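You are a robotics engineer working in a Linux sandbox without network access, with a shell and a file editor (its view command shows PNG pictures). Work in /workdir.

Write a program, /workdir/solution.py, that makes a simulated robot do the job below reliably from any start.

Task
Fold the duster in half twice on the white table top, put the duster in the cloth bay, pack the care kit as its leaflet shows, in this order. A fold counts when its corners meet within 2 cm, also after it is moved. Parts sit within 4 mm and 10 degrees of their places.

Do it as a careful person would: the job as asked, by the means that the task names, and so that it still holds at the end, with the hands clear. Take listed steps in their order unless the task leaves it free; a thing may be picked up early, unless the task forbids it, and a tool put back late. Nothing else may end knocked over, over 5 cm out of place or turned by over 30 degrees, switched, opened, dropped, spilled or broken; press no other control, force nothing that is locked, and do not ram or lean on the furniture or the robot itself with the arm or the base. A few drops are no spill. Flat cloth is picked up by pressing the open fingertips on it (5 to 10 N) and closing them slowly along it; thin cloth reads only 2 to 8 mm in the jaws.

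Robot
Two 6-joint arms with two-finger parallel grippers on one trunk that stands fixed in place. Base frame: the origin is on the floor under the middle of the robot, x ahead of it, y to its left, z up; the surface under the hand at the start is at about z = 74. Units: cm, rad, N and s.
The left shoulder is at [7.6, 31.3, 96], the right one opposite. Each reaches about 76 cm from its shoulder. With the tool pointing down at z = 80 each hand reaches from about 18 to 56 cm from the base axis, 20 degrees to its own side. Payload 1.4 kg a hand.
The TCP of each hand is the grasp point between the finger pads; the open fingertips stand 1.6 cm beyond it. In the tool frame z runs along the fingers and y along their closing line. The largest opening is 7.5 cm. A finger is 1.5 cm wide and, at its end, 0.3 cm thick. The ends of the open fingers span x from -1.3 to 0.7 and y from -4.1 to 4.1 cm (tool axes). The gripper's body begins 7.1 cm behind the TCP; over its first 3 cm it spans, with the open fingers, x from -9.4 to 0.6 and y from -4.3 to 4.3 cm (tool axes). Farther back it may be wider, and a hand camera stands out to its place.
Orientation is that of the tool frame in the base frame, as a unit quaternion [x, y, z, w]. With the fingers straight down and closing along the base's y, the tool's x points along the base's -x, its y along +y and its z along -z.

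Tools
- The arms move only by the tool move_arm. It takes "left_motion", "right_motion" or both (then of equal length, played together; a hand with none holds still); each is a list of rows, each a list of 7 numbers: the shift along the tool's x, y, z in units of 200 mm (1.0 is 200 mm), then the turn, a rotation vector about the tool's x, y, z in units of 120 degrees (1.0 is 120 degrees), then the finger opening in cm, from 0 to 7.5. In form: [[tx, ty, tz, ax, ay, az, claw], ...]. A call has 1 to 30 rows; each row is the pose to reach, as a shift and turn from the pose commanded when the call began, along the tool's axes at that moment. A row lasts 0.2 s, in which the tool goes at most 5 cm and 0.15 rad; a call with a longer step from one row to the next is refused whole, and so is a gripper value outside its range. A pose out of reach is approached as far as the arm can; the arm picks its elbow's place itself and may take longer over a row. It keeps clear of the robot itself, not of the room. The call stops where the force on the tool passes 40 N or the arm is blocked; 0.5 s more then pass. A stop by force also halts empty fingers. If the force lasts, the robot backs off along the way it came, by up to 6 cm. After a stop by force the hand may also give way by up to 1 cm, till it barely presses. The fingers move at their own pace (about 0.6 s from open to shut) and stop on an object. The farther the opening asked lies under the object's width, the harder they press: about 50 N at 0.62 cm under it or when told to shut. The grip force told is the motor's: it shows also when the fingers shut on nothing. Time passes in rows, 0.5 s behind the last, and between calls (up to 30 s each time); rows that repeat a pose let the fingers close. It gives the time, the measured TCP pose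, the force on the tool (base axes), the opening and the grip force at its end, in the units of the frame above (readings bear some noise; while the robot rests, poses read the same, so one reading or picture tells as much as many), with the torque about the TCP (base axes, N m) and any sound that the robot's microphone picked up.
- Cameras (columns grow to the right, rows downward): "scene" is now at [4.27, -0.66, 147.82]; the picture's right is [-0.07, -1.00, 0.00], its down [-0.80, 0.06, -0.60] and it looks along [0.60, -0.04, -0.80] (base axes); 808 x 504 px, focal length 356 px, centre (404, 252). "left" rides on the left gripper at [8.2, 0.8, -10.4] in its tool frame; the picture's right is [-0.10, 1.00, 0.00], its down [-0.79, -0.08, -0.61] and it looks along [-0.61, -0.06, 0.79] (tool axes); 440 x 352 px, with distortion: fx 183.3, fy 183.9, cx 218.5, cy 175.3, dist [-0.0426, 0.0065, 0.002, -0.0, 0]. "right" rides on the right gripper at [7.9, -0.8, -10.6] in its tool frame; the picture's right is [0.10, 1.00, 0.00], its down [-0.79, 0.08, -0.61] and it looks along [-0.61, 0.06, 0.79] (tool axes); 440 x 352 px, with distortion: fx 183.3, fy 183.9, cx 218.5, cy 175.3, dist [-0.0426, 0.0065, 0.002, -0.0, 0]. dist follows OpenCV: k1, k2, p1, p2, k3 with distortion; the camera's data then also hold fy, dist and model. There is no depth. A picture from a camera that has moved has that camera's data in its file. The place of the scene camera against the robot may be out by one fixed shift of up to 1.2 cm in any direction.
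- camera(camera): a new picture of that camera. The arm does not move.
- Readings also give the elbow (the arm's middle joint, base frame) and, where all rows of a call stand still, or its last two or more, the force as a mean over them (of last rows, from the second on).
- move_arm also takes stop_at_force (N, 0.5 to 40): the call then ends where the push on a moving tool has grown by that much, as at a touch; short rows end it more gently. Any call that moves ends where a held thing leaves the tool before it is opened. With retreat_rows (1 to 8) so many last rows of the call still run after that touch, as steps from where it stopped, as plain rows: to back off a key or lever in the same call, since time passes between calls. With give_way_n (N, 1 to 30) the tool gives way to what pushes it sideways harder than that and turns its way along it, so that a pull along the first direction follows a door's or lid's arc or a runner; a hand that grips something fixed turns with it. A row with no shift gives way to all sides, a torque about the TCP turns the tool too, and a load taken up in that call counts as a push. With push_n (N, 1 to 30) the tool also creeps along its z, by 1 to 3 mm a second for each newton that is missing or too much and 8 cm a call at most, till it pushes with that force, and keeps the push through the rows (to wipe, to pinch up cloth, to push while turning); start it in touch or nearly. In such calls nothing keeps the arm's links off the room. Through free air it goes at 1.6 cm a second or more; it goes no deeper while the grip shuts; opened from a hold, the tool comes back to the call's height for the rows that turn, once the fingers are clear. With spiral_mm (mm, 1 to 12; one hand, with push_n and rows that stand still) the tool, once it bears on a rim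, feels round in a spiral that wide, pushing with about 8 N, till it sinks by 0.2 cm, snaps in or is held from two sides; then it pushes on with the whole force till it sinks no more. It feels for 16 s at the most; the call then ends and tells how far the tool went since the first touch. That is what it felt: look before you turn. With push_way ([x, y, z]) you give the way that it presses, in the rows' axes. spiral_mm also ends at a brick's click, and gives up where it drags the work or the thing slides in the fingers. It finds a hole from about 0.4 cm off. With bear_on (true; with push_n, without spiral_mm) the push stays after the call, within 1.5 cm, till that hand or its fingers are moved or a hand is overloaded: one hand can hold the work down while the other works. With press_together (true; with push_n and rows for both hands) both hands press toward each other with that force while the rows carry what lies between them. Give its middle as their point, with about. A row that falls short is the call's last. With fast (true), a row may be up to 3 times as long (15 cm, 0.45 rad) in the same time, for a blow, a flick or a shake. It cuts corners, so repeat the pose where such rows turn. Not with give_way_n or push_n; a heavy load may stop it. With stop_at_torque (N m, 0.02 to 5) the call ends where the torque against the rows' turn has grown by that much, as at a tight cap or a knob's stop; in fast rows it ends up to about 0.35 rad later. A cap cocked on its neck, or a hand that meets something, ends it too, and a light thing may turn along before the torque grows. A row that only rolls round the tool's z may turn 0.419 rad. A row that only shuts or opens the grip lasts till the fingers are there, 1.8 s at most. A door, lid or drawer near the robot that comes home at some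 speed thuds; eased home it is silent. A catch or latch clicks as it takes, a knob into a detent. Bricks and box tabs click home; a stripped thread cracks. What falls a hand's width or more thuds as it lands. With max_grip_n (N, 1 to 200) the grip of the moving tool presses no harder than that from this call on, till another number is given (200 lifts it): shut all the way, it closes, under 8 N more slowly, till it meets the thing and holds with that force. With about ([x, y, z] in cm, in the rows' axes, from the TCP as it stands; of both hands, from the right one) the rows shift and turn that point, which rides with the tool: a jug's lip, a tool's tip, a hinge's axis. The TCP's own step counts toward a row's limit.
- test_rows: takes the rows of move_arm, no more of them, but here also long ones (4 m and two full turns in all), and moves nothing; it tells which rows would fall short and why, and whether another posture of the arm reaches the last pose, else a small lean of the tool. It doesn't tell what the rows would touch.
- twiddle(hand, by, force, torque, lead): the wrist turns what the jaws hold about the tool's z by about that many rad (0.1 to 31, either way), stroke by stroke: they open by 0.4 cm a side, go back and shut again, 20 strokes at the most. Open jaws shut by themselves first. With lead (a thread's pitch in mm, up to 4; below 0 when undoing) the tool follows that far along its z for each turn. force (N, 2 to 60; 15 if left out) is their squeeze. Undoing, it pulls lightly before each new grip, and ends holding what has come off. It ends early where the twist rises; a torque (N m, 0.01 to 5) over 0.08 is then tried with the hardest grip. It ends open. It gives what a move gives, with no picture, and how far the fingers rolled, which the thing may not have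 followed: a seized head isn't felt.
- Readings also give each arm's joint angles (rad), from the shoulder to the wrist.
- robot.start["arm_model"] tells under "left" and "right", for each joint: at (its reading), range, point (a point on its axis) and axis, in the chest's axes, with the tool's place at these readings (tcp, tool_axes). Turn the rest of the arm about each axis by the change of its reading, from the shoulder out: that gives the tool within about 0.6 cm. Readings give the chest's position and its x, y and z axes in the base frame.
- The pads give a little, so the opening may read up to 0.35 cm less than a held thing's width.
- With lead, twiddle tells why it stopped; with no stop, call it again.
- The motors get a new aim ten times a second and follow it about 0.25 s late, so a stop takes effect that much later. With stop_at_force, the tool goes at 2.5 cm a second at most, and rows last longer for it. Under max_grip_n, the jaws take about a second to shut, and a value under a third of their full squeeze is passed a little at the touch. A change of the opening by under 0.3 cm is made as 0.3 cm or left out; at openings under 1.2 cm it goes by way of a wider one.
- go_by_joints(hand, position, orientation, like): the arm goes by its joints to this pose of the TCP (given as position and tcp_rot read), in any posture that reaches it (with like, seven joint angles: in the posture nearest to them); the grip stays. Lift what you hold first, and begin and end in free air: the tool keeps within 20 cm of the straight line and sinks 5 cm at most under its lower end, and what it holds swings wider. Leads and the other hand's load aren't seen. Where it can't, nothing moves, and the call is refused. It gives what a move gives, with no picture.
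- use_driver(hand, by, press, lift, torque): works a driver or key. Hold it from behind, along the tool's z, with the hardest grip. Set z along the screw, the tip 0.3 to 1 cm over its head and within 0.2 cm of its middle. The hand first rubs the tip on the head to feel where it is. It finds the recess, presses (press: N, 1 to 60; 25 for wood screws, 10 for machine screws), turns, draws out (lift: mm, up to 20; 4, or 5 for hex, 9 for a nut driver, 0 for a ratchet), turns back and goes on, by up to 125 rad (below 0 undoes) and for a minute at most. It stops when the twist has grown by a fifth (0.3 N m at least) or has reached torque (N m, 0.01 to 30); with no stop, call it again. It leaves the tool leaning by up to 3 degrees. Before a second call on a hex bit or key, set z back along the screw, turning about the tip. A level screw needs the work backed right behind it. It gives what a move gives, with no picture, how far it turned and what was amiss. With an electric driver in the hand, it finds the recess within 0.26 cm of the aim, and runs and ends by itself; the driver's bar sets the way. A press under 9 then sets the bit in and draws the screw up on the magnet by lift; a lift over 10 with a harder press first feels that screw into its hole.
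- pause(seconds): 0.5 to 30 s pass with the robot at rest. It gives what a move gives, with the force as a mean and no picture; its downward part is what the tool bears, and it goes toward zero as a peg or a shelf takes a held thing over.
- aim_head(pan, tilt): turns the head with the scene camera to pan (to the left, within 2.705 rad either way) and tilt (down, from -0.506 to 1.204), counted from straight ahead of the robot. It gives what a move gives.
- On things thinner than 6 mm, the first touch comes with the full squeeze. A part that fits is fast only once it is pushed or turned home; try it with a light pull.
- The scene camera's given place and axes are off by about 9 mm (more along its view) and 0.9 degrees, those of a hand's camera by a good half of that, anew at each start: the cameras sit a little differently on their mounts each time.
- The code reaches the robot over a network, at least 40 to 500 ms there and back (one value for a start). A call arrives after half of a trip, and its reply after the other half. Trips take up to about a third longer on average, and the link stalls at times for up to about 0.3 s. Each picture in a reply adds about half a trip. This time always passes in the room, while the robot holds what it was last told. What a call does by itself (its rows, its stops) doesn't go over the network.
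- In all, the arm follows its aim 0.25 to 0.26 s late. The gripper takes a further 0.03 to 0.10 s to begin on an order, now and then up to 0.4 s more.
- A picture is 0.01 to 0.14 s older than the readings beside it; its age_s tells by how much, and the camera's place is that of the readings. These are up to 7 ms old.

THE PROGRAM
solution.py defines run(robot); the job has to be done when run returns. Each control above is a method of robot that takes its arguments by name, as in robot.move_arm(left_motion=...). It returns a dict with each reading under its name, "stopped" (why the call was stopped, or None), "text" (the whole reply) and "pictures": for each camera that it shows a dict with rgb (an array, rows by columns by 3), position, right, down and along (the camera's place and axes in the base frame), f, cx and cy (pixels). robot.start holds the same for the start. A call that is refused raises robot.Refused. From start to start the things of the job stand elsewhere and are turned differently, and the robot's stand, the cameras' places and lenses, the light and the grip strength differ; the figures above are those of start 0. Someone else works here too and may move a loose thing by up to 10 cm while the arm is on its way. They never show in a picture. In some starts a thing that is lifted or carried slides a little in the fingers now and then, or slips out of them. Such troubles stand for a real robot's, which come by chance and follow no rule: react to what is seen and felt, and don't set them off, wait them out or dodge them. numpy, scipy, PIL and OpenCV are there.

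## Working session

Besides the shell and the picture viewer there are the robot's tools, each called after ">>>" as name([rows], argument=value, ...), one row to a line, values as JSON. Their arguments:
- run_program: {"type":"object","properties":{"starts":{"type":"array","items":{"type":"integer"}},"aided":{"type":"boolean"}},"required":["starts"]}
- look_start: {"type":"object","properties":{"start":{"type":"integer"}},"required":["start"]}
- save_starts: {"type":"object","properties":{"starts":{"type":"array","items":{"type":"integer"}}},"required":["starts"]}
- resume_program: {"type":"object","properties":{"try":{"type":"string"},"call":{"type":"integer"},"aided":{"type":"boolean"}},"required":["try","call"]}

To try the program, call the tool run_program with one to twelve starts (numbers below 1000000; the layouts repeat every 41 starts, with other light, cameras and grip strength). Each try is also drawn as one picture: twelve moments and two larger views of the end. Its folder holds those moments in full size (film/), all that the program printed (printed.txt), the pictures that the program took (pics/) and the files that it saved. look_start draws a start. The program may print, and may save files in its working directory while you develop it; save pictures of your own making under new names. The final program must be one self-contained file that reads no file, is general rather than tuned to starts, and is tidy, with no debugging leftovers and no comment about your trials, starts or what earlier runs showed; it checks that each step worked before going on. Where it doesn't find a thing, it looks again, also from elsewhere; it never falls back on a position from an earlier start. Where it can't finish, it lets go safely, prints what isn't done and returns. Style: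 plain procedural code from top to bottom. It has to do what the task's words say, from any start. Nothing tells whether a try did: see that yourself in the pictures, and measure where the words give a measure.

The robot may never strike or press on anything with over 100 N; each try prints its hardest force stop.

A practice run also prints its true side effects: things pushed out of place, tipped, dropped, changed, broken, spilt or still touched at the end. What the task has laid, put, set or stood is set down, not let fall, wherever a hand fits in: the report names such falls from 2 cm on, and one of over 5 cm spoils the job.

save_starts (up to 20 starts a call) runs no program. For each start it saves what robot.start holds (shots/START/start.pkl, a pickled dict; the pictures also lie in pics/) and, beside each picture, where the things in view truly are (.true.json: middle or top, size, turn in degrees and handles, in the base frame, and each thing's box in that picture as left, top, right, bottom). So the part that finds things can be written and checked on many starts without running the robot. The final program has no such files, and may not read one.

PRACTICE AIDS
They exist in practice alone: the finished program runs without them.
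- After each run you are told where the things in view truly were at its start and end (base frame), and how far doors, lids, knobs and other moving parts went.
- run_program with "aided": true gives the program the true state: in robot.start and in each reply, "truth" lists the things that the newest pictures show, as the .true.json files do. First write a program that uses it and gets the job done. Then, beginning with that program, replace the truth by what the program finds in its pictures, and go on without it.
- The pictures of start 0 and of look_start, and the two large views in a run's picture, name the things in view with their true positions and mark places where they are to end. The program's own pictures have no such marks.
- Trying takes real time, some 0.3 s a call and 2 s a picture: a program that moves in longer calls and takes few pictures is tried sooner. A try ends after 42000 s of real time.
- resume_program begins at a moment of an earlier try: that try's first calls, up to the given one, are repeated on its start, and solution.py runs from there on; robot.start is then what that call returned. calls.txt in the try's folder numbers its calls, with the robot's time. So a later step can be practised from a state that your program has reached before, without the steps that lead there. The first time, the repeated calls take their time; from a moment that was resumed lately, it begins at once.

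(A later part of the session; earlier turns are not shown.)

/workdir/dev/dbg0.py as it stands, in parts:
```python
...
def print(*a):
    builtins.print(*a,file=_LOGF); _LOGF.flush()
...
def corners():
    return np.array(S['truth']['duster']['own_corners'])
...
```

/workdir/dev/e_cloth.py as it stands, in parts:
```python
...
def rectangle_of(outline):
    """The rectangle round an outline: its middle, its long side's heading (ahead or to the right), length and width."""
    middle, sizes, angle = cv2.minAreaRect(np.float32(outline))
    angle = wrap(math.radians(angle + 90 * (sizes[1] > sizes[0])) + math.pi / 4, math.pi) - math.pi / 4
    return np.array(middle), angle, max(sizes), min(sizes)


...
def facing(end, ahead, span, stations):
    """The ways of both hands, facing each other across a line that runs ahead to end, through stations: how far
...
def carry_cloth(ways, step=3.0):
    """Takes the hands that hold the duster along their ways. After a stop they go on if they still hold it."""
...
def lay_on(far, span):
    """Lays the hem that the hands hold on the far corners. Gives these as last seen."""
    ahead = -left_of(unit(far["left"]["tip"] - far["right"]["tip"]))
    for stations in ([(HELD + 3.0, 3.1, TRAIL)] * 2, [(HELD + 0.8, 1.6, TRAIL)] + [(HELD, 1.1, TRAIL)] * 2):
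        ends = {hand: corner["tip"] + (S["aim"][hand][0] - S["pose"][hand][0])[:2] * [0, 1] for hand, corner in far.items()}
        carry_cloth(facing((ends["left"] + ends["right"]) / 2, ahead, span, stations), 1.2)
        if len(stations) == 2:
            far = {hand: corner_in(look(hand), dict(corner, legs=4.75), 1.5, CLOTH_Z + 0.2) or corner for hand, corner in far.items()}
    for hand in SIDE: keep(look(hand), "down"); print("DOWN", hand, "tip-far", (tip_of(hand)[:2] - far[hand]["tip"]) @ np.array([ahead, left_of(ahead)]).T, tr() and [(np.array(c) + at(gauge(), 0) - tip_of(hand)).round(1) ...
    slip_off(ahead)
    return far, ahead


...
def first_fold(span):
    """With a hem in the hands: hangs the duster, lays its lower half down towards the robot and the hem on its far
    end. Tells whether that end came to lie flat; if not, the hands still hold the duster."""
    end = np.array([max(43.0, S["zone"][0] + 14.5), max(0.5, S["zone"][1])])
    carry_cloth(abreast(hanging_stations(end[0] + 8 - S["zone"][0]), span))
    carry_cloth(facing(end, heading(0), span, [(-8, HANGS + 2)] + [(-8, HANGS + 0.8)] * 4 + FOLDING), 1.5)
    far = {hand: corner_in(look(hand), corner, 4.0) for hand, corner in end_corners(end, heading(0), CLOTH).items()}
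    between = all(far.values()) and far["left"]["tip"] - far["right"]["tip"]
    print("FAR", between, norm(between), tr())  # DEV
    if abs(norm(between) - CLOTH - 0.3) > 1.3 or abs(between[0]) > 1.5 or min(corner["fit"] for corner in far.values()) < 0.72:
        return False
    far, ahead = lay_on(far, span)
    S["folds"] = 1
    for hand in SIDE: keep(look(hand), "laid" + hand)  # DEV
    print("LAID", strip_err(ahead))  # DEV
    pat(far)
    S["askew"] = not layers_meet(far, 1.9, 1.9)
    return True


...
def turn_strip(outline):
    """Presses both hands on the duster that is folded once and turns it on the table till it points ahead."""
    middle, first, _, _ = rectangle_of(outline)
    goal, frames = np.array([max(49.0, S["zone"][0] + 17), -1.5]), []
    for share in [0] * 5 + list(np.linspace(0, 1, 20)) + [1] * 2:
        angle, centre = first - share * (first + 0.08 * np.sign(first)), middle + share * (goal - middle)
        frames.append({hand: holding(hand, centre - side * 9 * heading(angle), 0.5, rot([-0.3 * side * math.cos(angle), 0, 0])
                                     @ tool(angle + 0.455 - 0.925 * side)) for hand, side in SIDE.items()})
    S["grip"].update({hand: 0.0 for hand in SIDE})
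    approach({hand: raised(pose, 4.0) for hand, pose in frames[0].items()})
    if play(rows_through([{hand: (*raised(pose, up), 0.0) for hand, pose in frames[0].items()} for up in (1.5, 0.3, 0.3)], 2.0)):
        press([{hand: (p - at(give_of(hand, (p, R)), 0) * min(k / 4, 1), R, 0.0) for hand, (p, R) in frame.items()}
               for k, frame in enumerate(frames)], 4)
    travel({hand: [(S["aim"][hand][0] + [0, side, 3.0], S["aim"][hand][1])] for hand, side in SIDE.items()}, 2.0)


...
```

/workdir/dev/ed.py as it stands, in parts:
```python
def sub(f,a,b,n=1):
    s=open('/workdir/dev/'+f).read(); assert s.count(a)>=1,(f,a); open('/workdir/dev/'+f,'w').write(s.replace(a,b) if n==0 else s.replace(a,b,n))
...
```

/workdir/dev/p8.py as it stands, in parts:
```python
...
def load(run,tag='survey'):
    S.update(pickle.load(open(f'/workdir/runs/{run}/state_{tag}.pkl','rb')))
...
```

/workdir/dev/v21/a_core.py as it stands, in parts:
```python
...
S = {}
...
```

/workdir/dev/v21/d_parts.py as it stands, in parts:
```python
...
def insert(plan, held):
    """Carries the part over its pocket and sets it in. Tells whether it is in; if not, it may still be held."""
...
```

```bash
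cd /workdir/dev; python3 s2.py '199*' 2>&1 | cut -c1-700; cat s2.py | head -40; cat mk.sh; cat build.py
```

```text
21: 16=22 T 19=43 U 22=71 E 30=96 E f FOLDED@611 (1.6 -0.5 0.9) (-3.1 -1.3 0.0) False 50=50 rej(1.9 3.4 28.9) unf 57=74 E f FOLDED@799 (-0.2 -1.4 1.0) (-1.9 -1.4 0.0) False 77=49 rej(1.7 2.4 29.3) unf 85=46 U 88=52 N 90=50 T 93=50 U arm! lost:take_up 98=48 N 100=32 U 103=66 N 105=46 force!
23: 8=21 T 11=37 N 13=48 U 16=56 N 18=67 U 21=47 Et 29=76 E 37=79 E f 47=86 E 55=77 U arm! lost:take_up 57=77 T 60=43 U 64=65 U 67=72 E f FOLDED@971 (1.4 0.0 0.4) (0.8 0.4 0.2) True 87=51 88=50 TURNED(1.0 1.4) REL 1.3 105=26 PACKET(1.3) 106=26 PACKET(1.4) 110=25 BAY(2.1)@1135 rej(0.1 1.1 2.1) 111=25 T 114=49 N 116=48
24: 13=20 T 16=32 T 19=35 U 22=37 N 24=35 U ?! 28=36 N 30=37 U 33=69 E 41=98 E f 51=98 E f FOLDED@815 (0.2 0.0 0.9) (-0.3 0.0 1.3) True 71=50 72=50 TURNED(0.8 1.5) REL 2.5 90=24 PACKET(2.7) rej(0.1 0.2 2.7) 91=24 T 94=32 T 97=30 T 100=46 N 102=70 E 109=80 N 111=66 body!
26: 10=25 T 13=28 T 16=46 N 18=98 E f FOLDED@459 (0.1 -0.2 1.5) (-1.1 -0.3 0.4) True 38=52 39=50 TURNED(1.3 1.5) REL 2.6 56=26 PACKET(2.6) 57=26 PACKET(2.4) 61=25 BAY(1.4)@641
27: 8=21 T 11=20 T 14=25 T 17=24 T 20=35 N 22=75 E 30=95 E f 39=98 E f FOLDED@651 (0.8 1.0 0.5) (0.9 0.2 1.6) True 59=52 60=51 TURNED(1.4 1.9) REL 5.5 77=26 PACKET(5.5) rej(0.9 2.1 5.5) 78=26 T 81=49 U 84=87 E f 94=88 E 102=88 E 110=87 E 118=87 E f FOLDED@1172 (-0.5 -0.4 1.3) (0.1 -0.8 0.5) True 138=51 139=51 TURNED(0.8 1.3) REL 1.5 156=26 PACKET(1.5) 157=26 PACKET(1.4) 161=26 BAY(1.4)@1335
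29: 8=21 T 11=45 U 14=66 E 22=99 E f FOLDED@395 (0.4 -1.1 0.0) (1.6 2.7 1.1) False 42=50 rej(1.2 3.3 29.1) unf 49=43 N 51=53 U 54=74 N 56=80 E f FOLDED@699 (-0.3 -0.4 0.0) (-0.2 -0.4 0.4) True 76=51 77=45 TURNED(0.4 0.8) rej(0.4 0.8 29.2) 78=45 T 81=33 N 83=45 T 86=42 U arm! 91=43 N arm! lost:lay_out 93=34 N 95=46 U 99=45 U 104=47
30: 16=22 T 19=61 E 26=82 E f FOLDED@461 (-0.5 0.1 0.9) (0.3 0.5 1.3) False 46=52 rej(1.0 1.4 29.0) unf 53=85 E f FOLDED@605 (-0.4 -0.9 0.1) (-0.3 -0.1 0.0) True 73=50 74=51 TURNED(0.1 0.9) REL 2.1 92=25 PACKET(2.1) 93=26 PACKET(2.0) 97=26 BAY(2.1)@800
43: 9=22 T 12=23 T 15=32 T 18=41 N 20=33 T 23=34 N 25=44 T 28=44 N 30=54 U 33=67 U 36=77 E 44=88 E f FOLDED@907 (-2.2 -1.8 0.9) (5.5 0.5 0.3) False 64=46 rej(3.0 5.5 29.8) unf 74=70 E 82=88 E 89=93 E f FOLDED@1210 (0.0 0.4 0.4) (-0.3 0.9 1.3) True 109=51 110=51 TURNED(0.7 1.7) REL 3.3 128=28 force!
45: 15=21 T 18=52 Et 26=80 E f FOLDED@423 (0.1 0.1 1.2) (0.5 -0.2 0.7) True 46=51 47=52 TURNED(0.9 1.3) REL 1.0 64=27 PACKET(1.0) rej(0.2 0.4 1.0) 65=27 T 68=36 N 70=52 U 75=72 U 78=53 Et 86=84 E 93=100 E f FOLDED@1023 (-0.7 -1.5 2.2) (0.0 0.0 0.2) False 113=51 rej(0.2 2.8 29.1) unf 119=92 E f 129=89 E 136=97 E f 147=86 E f 157=86
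47: 8=21 T 11=55 N 13=76 E f FOLDED@378 (0.3 0.7 0.4) (0.9 0.3 1.7) True 33=51 34=51 TURNED(0.9 1.4) REL 3.4 51=27 PACKET(3.4) rej(0.7 1.3 3.4) 52=27 T 55=28 T 58=28 N 60=25 T 63=51 N 65=39 T 68=37 U 71=71 E 78=90 E 86=98 E 94=98 E 103=98 E 111=86 E f 121=99
49: 16=25 T 19=47 U 22=59 E 30=95 E f FOLDED@463 (0.0 0.2 0.2) (0.3 0.5 0.9) True 50=49 51=50 TURNED(0.4 1.0) REL 2.6 68=27 PACKET(2.6) 69=28 PACKET(2.3) 73=27 BAY(3.0)@635 rej(0.6 0.9 3.0) 77=27 T 80=51 U arm! 83=57 U 86=73 E 94=86 E f FOLDED@931 (-0.1 -0.2 1.1) (-0.1 -0.2 0.0) False 114=51 rej(0.2 1.1 28.9) unf 121=92 E f 131=99 E 139=91 E 147=86 E f 156=94 E 164=87 E f FOLDED@1385 (1.5 -3.2 0.6) (-3.7 -1.3 0.6) False 184=48
51: 12=21 T 15=32 U 18=51 N body! 20=44 T 23=49 N 25=73 T 28=39 N 30=27 T 33=22 T 36=40 N 38=33 T 41=50 U 44=67 E 52=80 E 59=97 E f 68=96 E f FOLDED@1387 (0.2 -0.4 0.0) (-0.2 -0.1 1.4) True 88=52 89=51 TURNED(0.4 1.4) REL 0.9 106=27 PACKET(0.9) 107=27 PACKET(0.8) 111=25 BAY(0.7)@1565
"""s2.py run_glob: compact story of each start"""
import sys,glob,re
for d in sorted(glob.glob('/workdir/runs/'+sys.argv[1]),key=lambda d:int(d.split('start')[-1])):
    L=open(d+'/log.txt').read().split('\n'); out=d.split('start')[-1]+':'; D=[0]*6
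    for l in L:
        m=re.search(r'top (\d+) loop .*?\]\], ([\d.]+), ([\d.]+)\) area (\d+) \[(.*)\]',l)
        if m: out+=' %s=%d'%(m[1],float(m[2])*100); D=sorted(map(float,m[5].split(',')))
        m=re.search(r' (TURN|APEX|ENDS|TRAIL|EDGE|LOST|REJECTED|FAILED|UNFOLD|FAR)\b',l)
        if m: out+={'TURN':' U','APEX':'+A','ENDS':' N','TRAIL':' T','EDGE':' E'+'t'*('True' in l),'UNFOLD':' unf','FAR':' f','LOST':' lost:'+''.join(re.findall(r"'(\w+)'",l)[-2:-1]),'REJECTED':' rej(%.1f %.1f %.1f)'%(D[0],D[1],D[-1]),'FAILED':' FAILED'+l.split('FAILED')[-1]}[m[1]]
        if ' FOLDED' in l: out+=' FOLDED@%d'%float(l.split()[0])+l.split('FOLDED')[1]
        if ' RELEASED' in l: out+=' REL'+l.split('max')[-1]
        if ' TURNED' in l: out+=' TURNED(%.1f %.1f)'%(D[0],D[1])
        if ' PACKET' in l: out+=' PACKET(%.1f)'%D[-1]
        if ' INBAY' in l: out+=' BAY(%.1f)@%d'%(D[-1],float(l.split()[0]))
        if 'PLAY' in l and 'left the tool' not in l and not out.endswith('!'): out+=' '+('arm' if 'other arm' in l else 'body' if 'body' in l else 'force' if 'force' in l else '?')+'!'
    try:
        if 'Traceback' in open(d+'/printed.txt').read(): out+=' CRASH'
    except OSError: pass
    print(out)
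#!/bin/bash
cd /workdir/dev; cat a_core.py b_cal.py c_see.py d_parts.py e_cloth.py f_run.py dbg2.py dbg3.py dbg4.py "$@" > ../solution.py; python3 -m pyflakes ../solution.py 2>/dev/null | grep -v redefinition | head; python3 -c "import ast;ast.parse(open('../solution.py').read())"
"""builds the final solution.py"""
import re,ast
s=''.join(open('/workdir/dev/%s.py'%f).read() for f in 'a_core b_cal c_see d_parts e_cloth f_run'.split())
s=''.join(l for l in s.splitlines(True) if not l.rstrip().endswith('# DEV'))
s=re.sub(r'see_cloth\((tag=)?"\w*"\)','see_cloth()',s)
tree=ast.parse(s)
for n in tree.body:
    for name in [n.name] if hasattr(n,'name') else [t.id for x in getattr(n,'targets',[]) for t in ast.walk(x) if isinstance(t,ast.Name)]:
        if len(re.findall(r'\b%s\b'%name,s))<2 and name!='run': print('unused',name)
open('/workdir/solution.py','w').write(s); print(len(s.splitlines()),'lines; longest',max(map(len,s.splitlines())))
```

```bash
cd /workdir; python3 - <<'E'
import json,glob
for n in range(31):
    f=glob.glob(f'shots/{n}/pics/*scene*.true.json')
    if not f: f=glob.glob(f'shots/{n}/**/*scene*.true.json',recursive=True)
    d=json.load(open(f[0]))
    things=d if isinstance(d,list) else d.get('things',d)
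    if n==29: print(json.dumps(things)[:2500])
    out=[]
    for t in things:
        if 'leaflet' in t['name'] or 'table' in t['name']:
            out.append((t['name'][:10],t.get('middle') or t.get('top'),t.get('size'),t.get('turn')))
    print(n,out)
E
```

```text
0 [('white tabl', [56.0, -2.0, 74.0], [118.0, 68.0], None)]
1 [('white tabl', [56.0, -7.0, 74.0], [118.0, 68.0], None)]
2 [('white tabl', [61.0, -7.0, 74.0], [118.0, 68.0], None)]
3 [('white tabl', [51.0, -12.0, 74.0], [118.0, 68.0], None)]
4 [('white tabl', [51.0, -17.0, 74.0], [118.0, 68.0], None)]
5 [('white tabl', [56.0, -12.0, 74.0], [118.0, 68.0], None)]
6 [('white tabl', [51.0, -2.0, 74.0], [118.0, 68.0], None)]
7 [('white tabl', [46.0, -7.0, 74.0], [118.0, 68.0], None), ('care kit l', None, [42.0, 19.3, 26.5], None)]
8 [('white tabl', [61.0, -12.0, 74.0], [118.0, 68.0], None)]
9 [('white tabl', [51.0, -17.0, 74.0], [118.0, 68.0], None)]
10 [('white tabl', [46.0, -7.0, 74.0], [118.0, 68.0], None), ('care kit l', None, [42.0, 19.3, 26.5], None)]
11 [('white tabl', [56.0, -12.0, 74.0], [118.0, 68.0], None)]
12 [('white tabl', [51.0, -17.0, 74.0], [118.0, 68.0], None), ('care kit l', None, [42.0, 19.3, 26.5], None)]
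13 [('white tabl', [56.0, -7.0, 74.0], [118.0, 68.0], None)]
14 [('white tabl', [51.0, -2.0, 74.0], [118.0, 68.0], None)]
15 [('white tabl', [56.0, -7.0, 74.0], [118.0, 68.0], None)]
16 [('white tabl', [51.0, -2.0, 74.0], [118.0, 68.0], None)]
17 [('white tabl', [61.0, 3.0, 74.0], [118.0, 68.0], None)]
18 [('white tabl', [66.0, -2.0, 74.0], [118.0, 68.0], None)]
19 [('white tabl', [51.0, -12.0, 74.0], [118.0, 68.0], None)]
20 [('white tabl', [61.0, 3.0, 74.0], [118.0, 68.0], None)]
21 [('white tabl', [56.0, -17.0, 74.0], [118.0, 68.0], None)]
22 [('white tabl', [56.0, -7.0, 74.0], [118.0, 68.0], None)]
23 [('white tabl', [61.0, 3.0, 74.0], [118.0, 68.0], None)]
24 [('white tabl', [51.0, -12.0, 74.0], [118.0, 68.0], None)]
25 [('white tabl', [46.0, -12.0, 74.0], [118.0, 68.0], None), ('care kit l', None, [42.0, 19.3, 26.5], None)]
26 [('white tabl', [56.0, 3.0, 74.0], [118.0, 68.0], None)]
27 []
28 [('white tabl', [51.0, -2.0, 74.0], [118.0, 68.0], None)]
[{"name": "duster", "centre": [44.6, 5.1, 76.0], "corners": [[50.2, 17.5, 74.1], [46.8, 17.8, 75.3], [38.7, -2.3, 74.4], [42.4, -6.0, 74.1]], "top_z": 79.7, "own_corners": [[39.4, 4.4, 74.1], [42.4, -6.0, 74.1], [38.4, 2.6, 78.0], [48.4, 17.6, 74.1]], "lies_open": 0.21, "box": [341, 196, 436, 244]}, {"name": "cloth bay", "top": [44.5, -29.5, 74.4], "size": [20.8, 20.8], "yaw": -90.0}, {"name": "worktop oil bottle", "centre": [39.5, 31.3, 79.6], "size": [4.4, 4.4, 11.2], "yaw": 155.0, "tilt": 0, "foot_top_z": [74.0, 85.2], "box": [260, 209, 292, 247]}, {"name": "green beeswax tin", "centre": [51.8, 22.6, 76.3], "size": [5.9, 5.9, 4.6], "yaw": 132.0, "tilt": 0, "foot_top_z": [74.0, 78.6], "box": [309, 178, 336, 207]}, {"name": "touch up pot", "centre": [43.8, 52.3, 76.9], "size": [3.2, 3.2, 5.8], "yaw": 64.0, "tilt": 0, "foot_top_z":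 [74.0, 79.8], "box": [182, 205, 205, 224]}, {"name": "cork block", "centre": [52.3, 42.6, 77.7], "size": [5.7, 2.7, 7.5], "yaw": -66.0, "tilt": 0, "foot_top_z": [74.0, 81.5]}, {"name": "brown filler stick", "centre": [21.3, 33.2, 77.0], "size": [1.9, 1.9, 6.0], "yaw": -162.0, "tilt": 0, "foot_top_z": [74.0, 80.0], "box": [243, 299, 265, 317]}, {"name": "white filler stick", "centre": [36.5, 38.0, 77.0], "size": [1.9, 1.9, 6.0], "yaw": 56.0, "tilt": 0, "foot_top_z": [74.0, 80.0], "box": [236, 233, 258, 254]}, {"name": "black filler stick", "centre": [27.0, 10.7, 77.0], "size": [1.9, 1.9, 6.0], "yaw": -75.0, "tilt": 0, "foot_top_z": [74.0, 80.0], "box": [356, 275, 369, 294]}, {"name": "yellow filler stick", "centre": [53.6, 52.4, 77.0], "size": [1.9, 1.9, 6.0], "yaw": 89.0, "tilt": 0, "foot_top_z": [74.0, 80.0], "box": [195, 173, 217, 193]}, {"name": "care kit caddy", "centre": [38.1, -29.5, 75.7], "size": [22.0, 34.7, 3.4], "yaw": -90.0, "tilt": 0, "foot_top_z": [74.0, 77.4], "box": [482, 180, 605, 320]}]
29 []
30 [('white tabl', [56.0, -17.0, 74.0], [118.0, 68.0], None)]
```

```bash
cd /workdir/dev; mkdir -p v22; cp a_core.py b_cal.py c_see.py d_parts.py e_cloth.py f_run.py l2.py v22/
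cat > /tmp/e.py <<'E'
import sys; sys.path.insert(0,'/workdir/dev')
from ed import *
sub('e_cloth.py','''    """Lays the hem that the hands hold on the far corners. Gives these as last seen."""''','''    """Lays the hem that the hands hold on the far corners, a little short of the end that the second fold will turn
    over. Gives these corners as last seen."""''')
sub('e_cloth.py','''carry_cloth(facing((ends["left"] + ends["right"]) / 2, ahead, span, stations), 1.2)''','''carry_cloth(facing((ends["left"] + ends["right"]) / 2 - [0, 0.3], ahead, span, stations), 1.2)''')
sub('e_cloth.py','abs(between[0]) > 1.5','abs(between[0]) > 1.3')
sub('e_cloth.py','''turns it on the table till it points ahead."""
    middle, first, _, _ = rectangle_of(outline)
    goal, frames = np.array([max(49.0, S["zone"][0] + 17), -1.5]), []''','''turns it till it points ahead, clear of the leaflet."""
    middle, first, _, _ = rectangle_of(outline)
    beside_leaflet = S["table"][1] + 56 - S["table"][0] if S["table"][0] < 54 else -math.inf
    goal, frames = np.array([max(49.0, S["zone"][0] + 17), max(-1.5, beside_leaflet)]), []''')
E
python3 /tmp/e.py; cat t14.py; grep -n "def strip_err" -A12 dbg*.py; python3 t33.py '199*' | cut -c1-220
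```

```text
from mock import *
M=load('128_start14','half'); S=M.S; M.print=lambda *a:None
M.layers_meet=lambda c,*a:M.corner_views(c) and True; M.top=lambda *a,**k:None; M.mark=lambda t:None
M.show=M.watch=M.patted=lambda *a,**k:None
S.update({'dice': np.random.default_rng(0), 'askew': False, 'folds': 0, 'chance': 0.0, 'last step': '', 'trailing': S['zone']})
z=S['zone']; M.tr=lambda:([[0,0,74],[1,0,74],[0,1,74],[0,0,74.2]],1,1)
def step(*a):
    M.withdraw(); t=S['robot'].t; r=M.work_on_duster(outline_of(M,*a),0); print(a[1:],r,S['last step'],S['folds'],round(S['robot'].t-t))
M.see_cloth=lambda tag='':outline_of(M,z+[12,0],1.4,30,10)
step(z+[14,0],1.5,20,10)
step(z+[18,0],0.8,22,22)
step(z+[12,0],1.57,29,20)
step(z+[16,0],1.57,29,28.8)
step(np.array([36,0.5]),1.57,29,14.5)
step(np.array([49,0.5]),0,29,14.5)
step(np.array([36,0.5]),0,14.6,14.5)
step(M.beside_bay(),0,14.6,14.5)
step(M.placed(np.array([M.BAY_X,0,0]),S['caddy'])[:2],0,14.6,14.5)
S['folds']=1; S['askew']=True
step(np.array([36,0.5]),1.57,29,14.5)
dbg3.py:62:def strip_err(ahead):
dbg3.py-63-    if not tr(): return
dbg3.py-64-    C=np.array(tr()[0]); A=np.array([[*ahead,0],[*left_of(ahead),0],[0,0,1]]); Q=(C-C.mean(0))@A.T
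dbg3.py-65-    o=np.argsort(-Q[:,1]); out=[]
dbg3.py-66-    for pair in (o[:2],o[2:]):
dbg3.py-67-        b,t=sorted(pair,key=lambda i:C[i,2]); out.append('(%.1f %.1f %.1f)'%tuple(Q[t]-Q[b]))
dbg3.py-68-    return ' '.join(out)
dbg3.py-69-def side_view(hand,corner,ahead,yaw,pitch,tag):
dbg3.py-70-    S['grip'][hand]=OPEN
dbg3.py-71-    R=tool(yaw,pitch); cam=R@np.array([8.0,0,-12.1])
dbg3.py-72-    ok=travel({hand:[holding(hand,corner+heading(yaw)*(1.5),2.6,R)]})
dbg3.py-73-    view=look(hand); S['far']=(corner,ahead); sample_view(view,tag,ahead)
dbg3.py-74-def samples1(end,ahead):
199_start23 1006.3  n1 t-b [0.1 1.3] z 0.8 0.3 K [ 2.5 11. ] gap 0.21 ready top [ 0.7 -0.2  0.5] bot [0.9 0.7 0.5] flap [ 2.8 -3.4] [ 3.  -2.6] 1.3
199_start24  851.4  n2 t-b [-0.4  0. ] z 0.7 0.0 K [ 2.7 10.6] gap 0.21 ready top [ 0.1 -1.8  1.4] bot [ 0.1 -0.6  0.1] flap [ 2.9 -3.8] [ 2.5 -2.9] 2.5
199_start26  496.6  n1 t-b [ 0.2 -0.1] z 0.8 -0.7 K [ 3.1 10.6] gap 0.22 ready top [1.6 0.5 2.1] bot [1.2 0.1 1. ] flap [ 2.2 -3.7] [ 2.5 -3.9] 2.6
199_start27  686.3  n1 t-b [-0.9  0.8] z 0.8 0.0 K [ 2.6 10.4] gap 0.19 ready top [ 0.4 -0.7  0.5] bot [1.3 0.2 0.1] flap [ 3. -4.] [1.2 1. ] 5.5
199_start27 1206.9  n1 t-b [ 0.3 -0.5] z 0.6 -0.5 K [ 2.9 10.3] gap 0.22 ready top [1.5 0.9 2.5] bot [ 0.6 -0.8  1.7] flap [ 1.6 -3.1] [ 2.6 -3.5] 1.5
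199_start30  643.8  n2 t-b [ 0.9 -0.3] z -0.2 -0.3 K [ 2.4 10.2] gap 0.18 ready top [ 1.2 -0.3  1.4] bot [ 0.3 -1.6  0.8] flap [ 1.6 -3.1] [ 1.7 -3.5] 2.1
199_start43 1245.8  n2 t-b [-0.5 -0.2] z 0.2 -0.3 K [ 3.2 10.4] gap 0.20 ready top [-0.3  1.3  4.2] bot [0.1 1.7 0.1] flap [ 0.2 -5.6] [ 0.8 -2.2] 3.3
199_start45  458.7  n1 t-b [ 0.  -0.1] z 1.3 0.0 K [ 2.8 11.2] gap 0.22 ready top [ 1.  -0.3  1.1] bot [0.8 0.2 0.6] flap [ 2.5 -3.9] [ 2.6 -3. ] 1.0
199_start47  415.8  n1 t-b [-0.8  0.1] z 0.5 0.0 K [ 2.9 11.7] gap 0.24 ready top [-0.4  1.1  2.9] bot [0.8 0.2 0.5] flap [ 1.1 -4.9] [ 2.9 -3.4] 3.4
199_start49  499.7  n1 t-b [-0.4 -0.1] z 1.1 1.1 K [ 2.2 11.3] gap 0.21 ready top [-0.2  0.4  3.1] bot [0.  0.4 1.3] flap [ 1.  -5.5] [ 3.1 -4.2] 2.6
199_start51 1424.5  n1 t-b [0.4 0.2] z 0.3 0.3 K [ 1.8 11.5] gap 0.21 ready top [0.9 0.6 1.2] bot [ 0.6 -0.3  1.2] flap [ 2.3 -3.6] [ 2.8 -3.1] 0.9
```

```bash
cd /workdir/dev; cat a_core.py
```

```text
"""Folds the duster twice, puts it in the cloth bay and packs the care kit."""
import math
import re

import cv2
import numpy as np
from scipy.optimize import linear_sum_assignment
from scipy.spatial import cKDTree
from scipy.spatial.transform import Rotation

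# Lengths are in cm and angles in rad. Poses are (position, axes) in the base frame, corrected by the calibration.
TABLE_Z = 74.0
OPEN = 7.5
UP = np.array([0.0, 0.0, 1.0])
SIDE = {"left": 1.0, "right": -1.0}
TIP = np.array([0.0, 0.0, 1.6])
FINGERS_DOWN = np.diag([-1.0, 1.0, -1.0])

# The arms' build: a yaw joint on a column, three pitch joints, a side joint and a roll joint.
# The columns stand on a plate, given by its front left top corner.
BASE = {"left": np.array([6.0, 30.0, 96.0]), "right": np.array([6.0, -30.0, 96.0])}
PLATE = np.array([16.3, 46.0, 86.0])
WRIST_IN_TOOL = np.array([-4.4, 0.0, -16.64])
UPPER, FORE, WRIST_LINK, SHOULDER_OUT, FORE_BEND = 26.4, 25.22, 7.39, 2.0, 0.2404
LOW = np.array([-2.58, -1.53, 0.55, -1.535, -1.535, -2.059])
HIGH = np.array([2.58, 2.05, 3.054, 1.535, 1.535, 2.059])

S = {}


class Failed(Exception):
    """A step could not be done."""


# ---------------------------------------------------------------- geometry

def rot(v):
    return cv2.Rodrigues(np.array(v, float))[0]


def rotvec(m):
    return Rotation.from_matrix(m).as_rotvec()


def norm(v):
    return float(np.linalg.norm(v))


def unit(v):
    v = np.asarray(v, float)
    return v / (np.linalg.norm(v, axis=-1, keepdims=True) + 1e-12)


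def wrap(angle, period=2 * math.pi):
    return (angle + period / 2) % period - period / 2


def at(xy, z):
    return np.array([xy[0], xy[1], z], float)


def heading(angle):
    return np.array([math.cos(angle), math.sin(angle)])


def angle_of(v):
    return math.atan2(v[1], v[0])


def left_of(v):
    return np.array([-v[1], v[0]])


def chain(a, b):
    return a[0] + a[1] @ b[0], a[1] @ b[1]


def inverse(a):
    return -a[1].T @ a[0], a[1].T


def raised(pose, height):
    return pose[0] + UP * height, pose[1]


def turned(pose, angle):
    return pose[0], pose[1] @ rot([0, 0, angle])


def nudged(pose, change):
    return pose[0] + change[:3], rot(change[3:6]) @ pose[1]


def robust_fit(errors, x, spread, scales):
    """Finds the x near zero (within about spread) that makes most of the errors small; scales narrow down."""
    x, spread = np.array(x, float), np.asarray(spread, float)
    for scale in scales:
        error = errors(x)
        slope = np.stack([(errors(x + 1e-5 * step) - error) / 1e-5 for step in np.eye(len(x))], 1)
        change = np.zeros(len(x))
        for _ in range(6):
            weighted = slope.T / (scale ** 2 + (error + slope @ change) ** 2)
            change = -np.linalg.solve(weighted @ slope + np.diag(spread ** -2), weighted @ error + x / spread ** 2)
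        x += change
    return x


# ---------------------------------------------------------------- the arms' kinematics

def tool(yaw=0.0, pitch=0.0, roll=0.0):
    """Fingers down, then leaning towards the heading yaw by pitch; they close across that heading."""
    return rot([0, 0, yaw]) @ rot([0, -pitch, 0]) @ rot([roll, 0, 0]) @ FINGERS_DOWN


def bearing(hand, p):
    return angle_of(np.asarray(p, float)[:2] - BASE[hand][:2])


def wrist_axes(angles):
    return rot([0, angles[0] - math.pi, 0]) @ rot([angles[1], 0, 0]) @ FINGERS_DOWN @ rot([0, 0, angles[2]])


def wrist_angles(hand, p, R):
    local = rot([0, 0, -bearing(hand, p + R @ WRIST_IN_TOOL)]) @ R
    z = local[:, 2]
    link = unit([z[0], 0, z[2]])
    x = np.array([link[2], 0, -link[0]])
    return np.array([math.atan2(link[0], link[2]) % (2 * math.pi), math.asin(np.clip(z[1], -1, 1)),
                     math.atan2(np.cross(x, local[:, 0]) @ z, x @ local[:, 0])])


def wrist_pose(hand, p, angles):
    local = wrist_axes(angles)
    across = -(local @ WRIST_IN_TOOL)[1] / max(norm((p - BASE[hand])[:2]), 1e-6)
    return rot([0, 0, bearing(hand, p) - math.asin(np.clip(across, -1, 1))]) @ local


def joints_for(hand, p, R):
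    w = p + R @ WRIST_IN_TOOL - BASE[hand]
    aim, side, roll = wrist_angles(hand, p, R)
    out = norm(w[:2]) - WRIST_LINK * math.sin(aim) - SHOULDER_OUT
    high = w[2] - WRIST_LINK * math.cos(aim)
    bend = math.acos(np.clip((out ** 2 + high ** 2 - UPPER ** 2 - FORE ** 2) / (2 * UPPER * FORE), -1, 1))
    shoulder = math.atan2(out, high) - math.atan2(FORE * math.sin(bend), UPPER + FORE * math.cos(bend))
    elbow = bend + FORE_BEND
    return np.array([angle_of(w), shoulder, elbow, wrap(aim - shoulder - elbow), side, roll])


def pose_for(hand, q):
    links = ((UPPER, q[1]), (FORE, q[1] + q[2] - FORE_BEND), (WRIST_LINK, q[1] + q[2] + q[3]))
    wrist = [SHOULDER_OUT + sum(size * math.sin(a) for size, a in links), 0,
             sum(size * math.cos(a) for size, a in links)]
    turn = rot([0, 0, q[0]])
    R = turn @ wrist_axes([q[1] + q[2] + q[3], q[4], q[5]])
    return BASE[hand] + turn @ wrist - R @ WRIST_IN_TOOL, R


def true_pose(hand, read):
    """Where the tool really is when the motors read this pose."""
    fix = S["fix"][hand]
    return chain(chain(fix["base"], pose_for(hand, joints_for(hand, *read) + fix["joints"])), fix["tool"])


def motor_joints(hand, p, R):
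    fix = S["fix"][hand]
    return joints_for(hand, *chain(chain(inverse(fix["base"]), (p, R)), inverse(fix["tool"]))) - fix["joints"]


def margin(hand, p, R, joints=slice(6)):
    """How far the nearest joint is from its limit at this pose; below zero it is out of reach."""
    q = motor_joints(hand, p, R)
    return float(np.minimum(q - LOW, HIGH - q)[joints].min())


# ---------------------------------------------------------------- moving

def note(reply):
    S["last"] = reply
    for hand in SIDE:
        S["read"][hand] = (np.array(reply[hand + "_position"], float),
                           Rotation.from_quat(reply[hand + "_tcp_rot"]).as_matrix())
        S["pose"][hand] = true_pose(hand, S["read"][hand])
    return reply


def resync(*hands):
    """Takes the pose that a hand has reached as the one commanded."""
    for hand in hands:
        S["sent"][hand], S["aim"][hand] = S["read"][hand], S["pose"][hand]


def other_hand(hand):
    return "left" if hand == "right" else "right"


def gap(hand):
    return S["last"][hand + "_finger_gap"]


def row_of(step, opening):
    return [float(v) for v in (*step[0] / 20, *rotvec(step[1]) / math.radians(120), opening)]


def play(frames, **options):
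    """Runs rows given as {hand: (position, axes, opening)}; tells whether all of them ran in full."""
    frames = rows_through(frames, 14.0 if options.get("fast") else 4.6)
    for first in range(0, len(frames), 30):
        chunk = frames[first:first + 30]
        motions, sent = {}, {}
        for hand in chunk[0]:
            motions[hand + "_motion"] = []
            for p, R, opening in (frame[hand] for frame in chunk):
                sent[hand] = pose_for(hand, motor_joints(hand, p, R))
                motions[hand + "_motion"].append(row_of(chain(inverse(S["sent"][hand]), sent[hand]), opening))
        reply = note(S["robot"].move_arm(**motions, **options))
        whole = not reply["stopped"] and "hand out of reach" not in reply["text"]
        for hand, (p, R, opening) in chunk[-1].items():
            S["grip"][hand], S["sent"][hand], S["aim"][hand] = opening, sent[hand], (p, R)
            if not whole or "push_n" in options or norm(p - S["pose"][hand][0]) > 6:
                resync(hand)
        if not whole:
            print("   PLAY", reply["stopped"], [l for l in reply["text"].split("\n") if "out of reach" in l])  # DEV
            return False
    return True


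def rows_through(frames, step=4.6):
    """Fills in rows between frames so that no hand passes the limits of a row."""
    last = {hand: S["aim"][hand] for hand in frames[0]}
    rows = []
    for frame in frames:
        turns = {hand: rotvec(last[hand][1].T @ frame[hand][1]) for hand in frame}
        count = max(1, *(math.ceil(max(norm(frame[hand][0] - last[hand][0]) / step, norm(turns[hand]) / 0.135))
                         for hand in frame))
        for share in np.arange(1, count + 1) / count:
            rows.append({hand: (last[hand][0] + (p - last[hand][0]) * share,
                                last[hand][1] @ rot(turns[hand] * share), opening)
                         for hand, (p, _, opening) in frame.items()})
        last = {hand: frame[hand][:2] for hand in frame}
    return rows


def reachable_pose(hand, p, angles):
    """The pose with these wrist angles, the fingers leaning outwards as much as the reach needs."""
    for lean in np.arange(0, 1.5, 0.015):
        R = wrist_pose(hand, p, angles - [lean, 0, 0])
        if margin(hand, p, R, slice(1, 4)) > 0.04:
            return R
    return wrist_pose(hand, p, angles)


def frames_along(ways, step=4.0):
    """Frames that take each hand through its list of (position, axes); the hands pass their way points together."""
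    last = {hand: (S["aim"][hand][0], wrist_angles(hand, *S["aim"][hand])) for hand in ways}
    frames = []
    for goals in zip(*ways.values()):
        goals = {hand: (p, wrist_angles(hand, p, R)) for hand, (p, R) in zip(ways, goals)}
        count = max(1, *(math.ceil(max(norm(p - last[hand][0]) / step, np.abs(a - last[hand][1]).max() / 0.115))
                         for hand, (p, a) in goals.items()))
        for share in np.arange(1, count + 1) / count:
            frame = {}
            for hand, (p, angles) in goals.items():
                p0, angles0 = last[hand]
                between = p0 + (p - p0) * share
                frame[hand] = (between, reachable_pose(hand, between, angles0 + (angles - angles0) * share),
                               S["grip"][hand])
            frames.append(frame)
        last = goals
    return frames


def travel(ways, step=4.0, **options):
    return play(frames_along(ways, step), **options)


def accepted(ways):
    """Asks the robot whether the hands could take their ways, from the second pose on, without meeting the robot itself."""
    motions = {hand + "_motion": [row_of(chain(inverse(S["sent"][hand]), pose_for(hand, motor_joints(hand, *pose))),
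                                         S["grip"][hand]) for pose in way] for hand, way in ways.items()}
    for rows in motions.values():
        for before, row in zip(rows, rows[1:]):
            if math.dist(before[3:6], row[3:6]) > 1.5:
                row[3:6] = (row[3:6] - 3 * unit(row[3:6])).tolist()
    short = " ".join(re.findall(r"fall short: row ([\d, ]+)", S["robot"].test_rows(**motions)["text"]))
    return all(row == "1" for row in re.findall(r"\d+", short))


def has_room(hand, pose, spare=0.7):
    """Whether the hand keeps clear of the robot's own body at this pose, with some room to spare."""
    p, R = pose
    if p[0] > 33 or p[2] > 98 and abs(p[1]) > 50:
        return True
    half_rolled = turned((p + [10, 0, 8], R), -0.6 * wrist_angles(hand, p, R)[2])
    return accepted({hand: [half_rolled, (p + [6, 0, 6], R), (p + [0, 0, 3], R), (p - [spare, 0, 0], R)]})


def with_room(hand, pose):
    """The same pose, moved as far ahead as it takes to clear the robot's own body."""
    return next(moved for moved in ((pose[0] + [ahead, 0, 0], pose[1]) for ahead in range(0, 32, 2))
                if has_room(hand, moved))


def straight(hand, p, R=None, step=3.0, rest=0, **options):
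    """Moves in a straight line without changing the lean for the sake of reach."""
    frame = {hand: (np.asarray(p, float), S["aim"][hand][1] if R is None else R, S["grip"][hand])}
    return play(rows_through([frame], step) + [frame] * rest, **options)


def set_grip(hands, openings, **options):
    return play([{hand: (*S["aim"][hand], opening) for hand in hands} for opening in openings], **options)


def park(*hands):
    """Lifts the hands and takes them to the sides, out of the scene camera's way."""
    ways = {}
    for hand in hands:
        p, R = S["aim"][hand]
        rest = (np.array([22.0, 52.0 * SIDE[hand], 100.0]), tool(0.9 * SIDE[hand], 0.1))
        if norm(p - rest[0]) > 3:
            up = with_room(hand, (at(p, max(p[2], 94.0)), R))
            ways[hand] = [up, (np.array([max(up[0][0], 30.0), up[0][1], up[0][2]]), R) if abs(p[1]) < 44 else up, rest]
    if ways and not travel(ways):
        for hand, way in ways.items():
            if not travel({hand: [(S["aim"][hand][0] + [6, 0, 3], S["aim"][hand][1]), way[-1]]}):
                regain_posture(hand, way[-1])


def regain_posture(hand, pose):
    """Takes an arm that is stuck, as with its elbow bent the wrong way, to this pose by its joints."""
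    q = motor_joints(hand, *pose)
    p, R = pose_for(hand, q)
    try:
        note(S["robot"].go_by_joints(hand=hand, position=p.tolist(), like=np.insert(q, 2, 0.0).tolist(),
                                     orientation=Rotation.from_matrix(R).as_quat().tolist()))
    except S["robot"].Refused as refusal:
        print("The arm cannot be moved by its joints:", refusal)
    resync(hand)


# ---------------------------------------------------------------- cameras

def camera_of(shot):
    axes = np.array([shot["right"], shot["down"], shot["along"]], float).T
    return {"pose": (np.array(shot["position"], float), Rotation.from_matrix(axes).as_matrix()),
            "f": np.array([shot["f"], shot.get("fy", shot["f"])], float),
            "c": np.array([shot["cx"], shot["cy"]], float),
            "dist": np.array(shot.get("dist", np.zeros(5)), float), "rgb": np.asarray(shot["rgb"], np.uint8)}


def raw_picture(name):
    reply = S["robot"].camera(camera=name)
    S["truth"] = {t["name"]: t for t in reply.get("truth", [])}  # DEV
    return dict(camera_of(reply["pictures"][name]), name=name, gap=gap(name) if name in SIDE else None)


def calibrated(cam):
    """The same picture with the camera's true pose; of a hand's camera also with the tool's pose at that moment."""
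    fix = S["fix"][cam["name"]]
    if cam["name"] == "scene":
        return dict(cam, pose=nudged(cam["pose"], fix))
    held_at = true_pose(cam["name"], chain(cam["pose"], inverse(fix["told mount"])))
    return dict(cam, pose=chain(held_at, fix["mount"]), tool=held_at)


def picture(name):
    return calibrated(raw_picture(name))


def distort(xy, k):
    x, y = xy[..., 0], xy[..., 1]
    r2 = np.minimum(x * x + y * y, 3.5)
    radial = 1 + r2 * (k[0] + r2 * (k[1] + r2 * k[4]))
    return np.stack([x * radial + 2 * k[2] * x * y + k[3] * (r2 + 2 * x * x),
                     y * radial + k[2] * (r2 + 2 * y * y) + 2 * k[3] * x * y], -1)


def project(cam, points):
    q = (np.asarray(points, float) - cam["pose"][0]) @ cam["pose"][1]
    return distort(q[..., :2] / np.maximum(q[..., 2:], 0.01), cam["dist"]) * cam["f"] + cam["c"]


def sights(cam, pixels):
    """The unit rays through these pixels in the camera's own axes."""
    seen = (np.asarray(pixels, float) - cam["c"]) / cam["f"]
    xy = seen.copy()
    for _ in range(8):
        xy += seen - distort(xy, cam["dist"])
    return unit(np.concatenate([xy, np.ones_like(xy[..., :1])], -1))


def on_plane(cam, pixels, z):
    p, R = cam["pose"]
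    rays = sights(cam, pixels) @ R.T
    return p + rays * ((z - p[2]) / np.minimum(rays[..., 2], -1e-3))[..., None]


def sample(image, pixels, outside=None):
    """The image's values at these pixels; beyond its border outside, or else the border's."""
    pixels = np.clip(pixels, -1e4, 1e4).astype(np.float32)
    flat = pixels.reshape(-1, 2)
    padded = np.zeros((-(-len(flat) // 256) * 256, 2), np.float32)
    padded[:len(flat)] = flat
    border = cv2.BORDER_REPLICATE if outside is None else cv2.BORDER_CONSTANT
    values = cv2.remap(image, padded.reshape(-1, 256, 2), None, cv2.INTER_LINEAR, borderMode=border,
                       borderValue=[outside or 0] * 4)
    return values.reshape(-1, *image.shape[2:])[:len(flat)].reshape(pixels.shape[:-1] + image.shape[2:])
```

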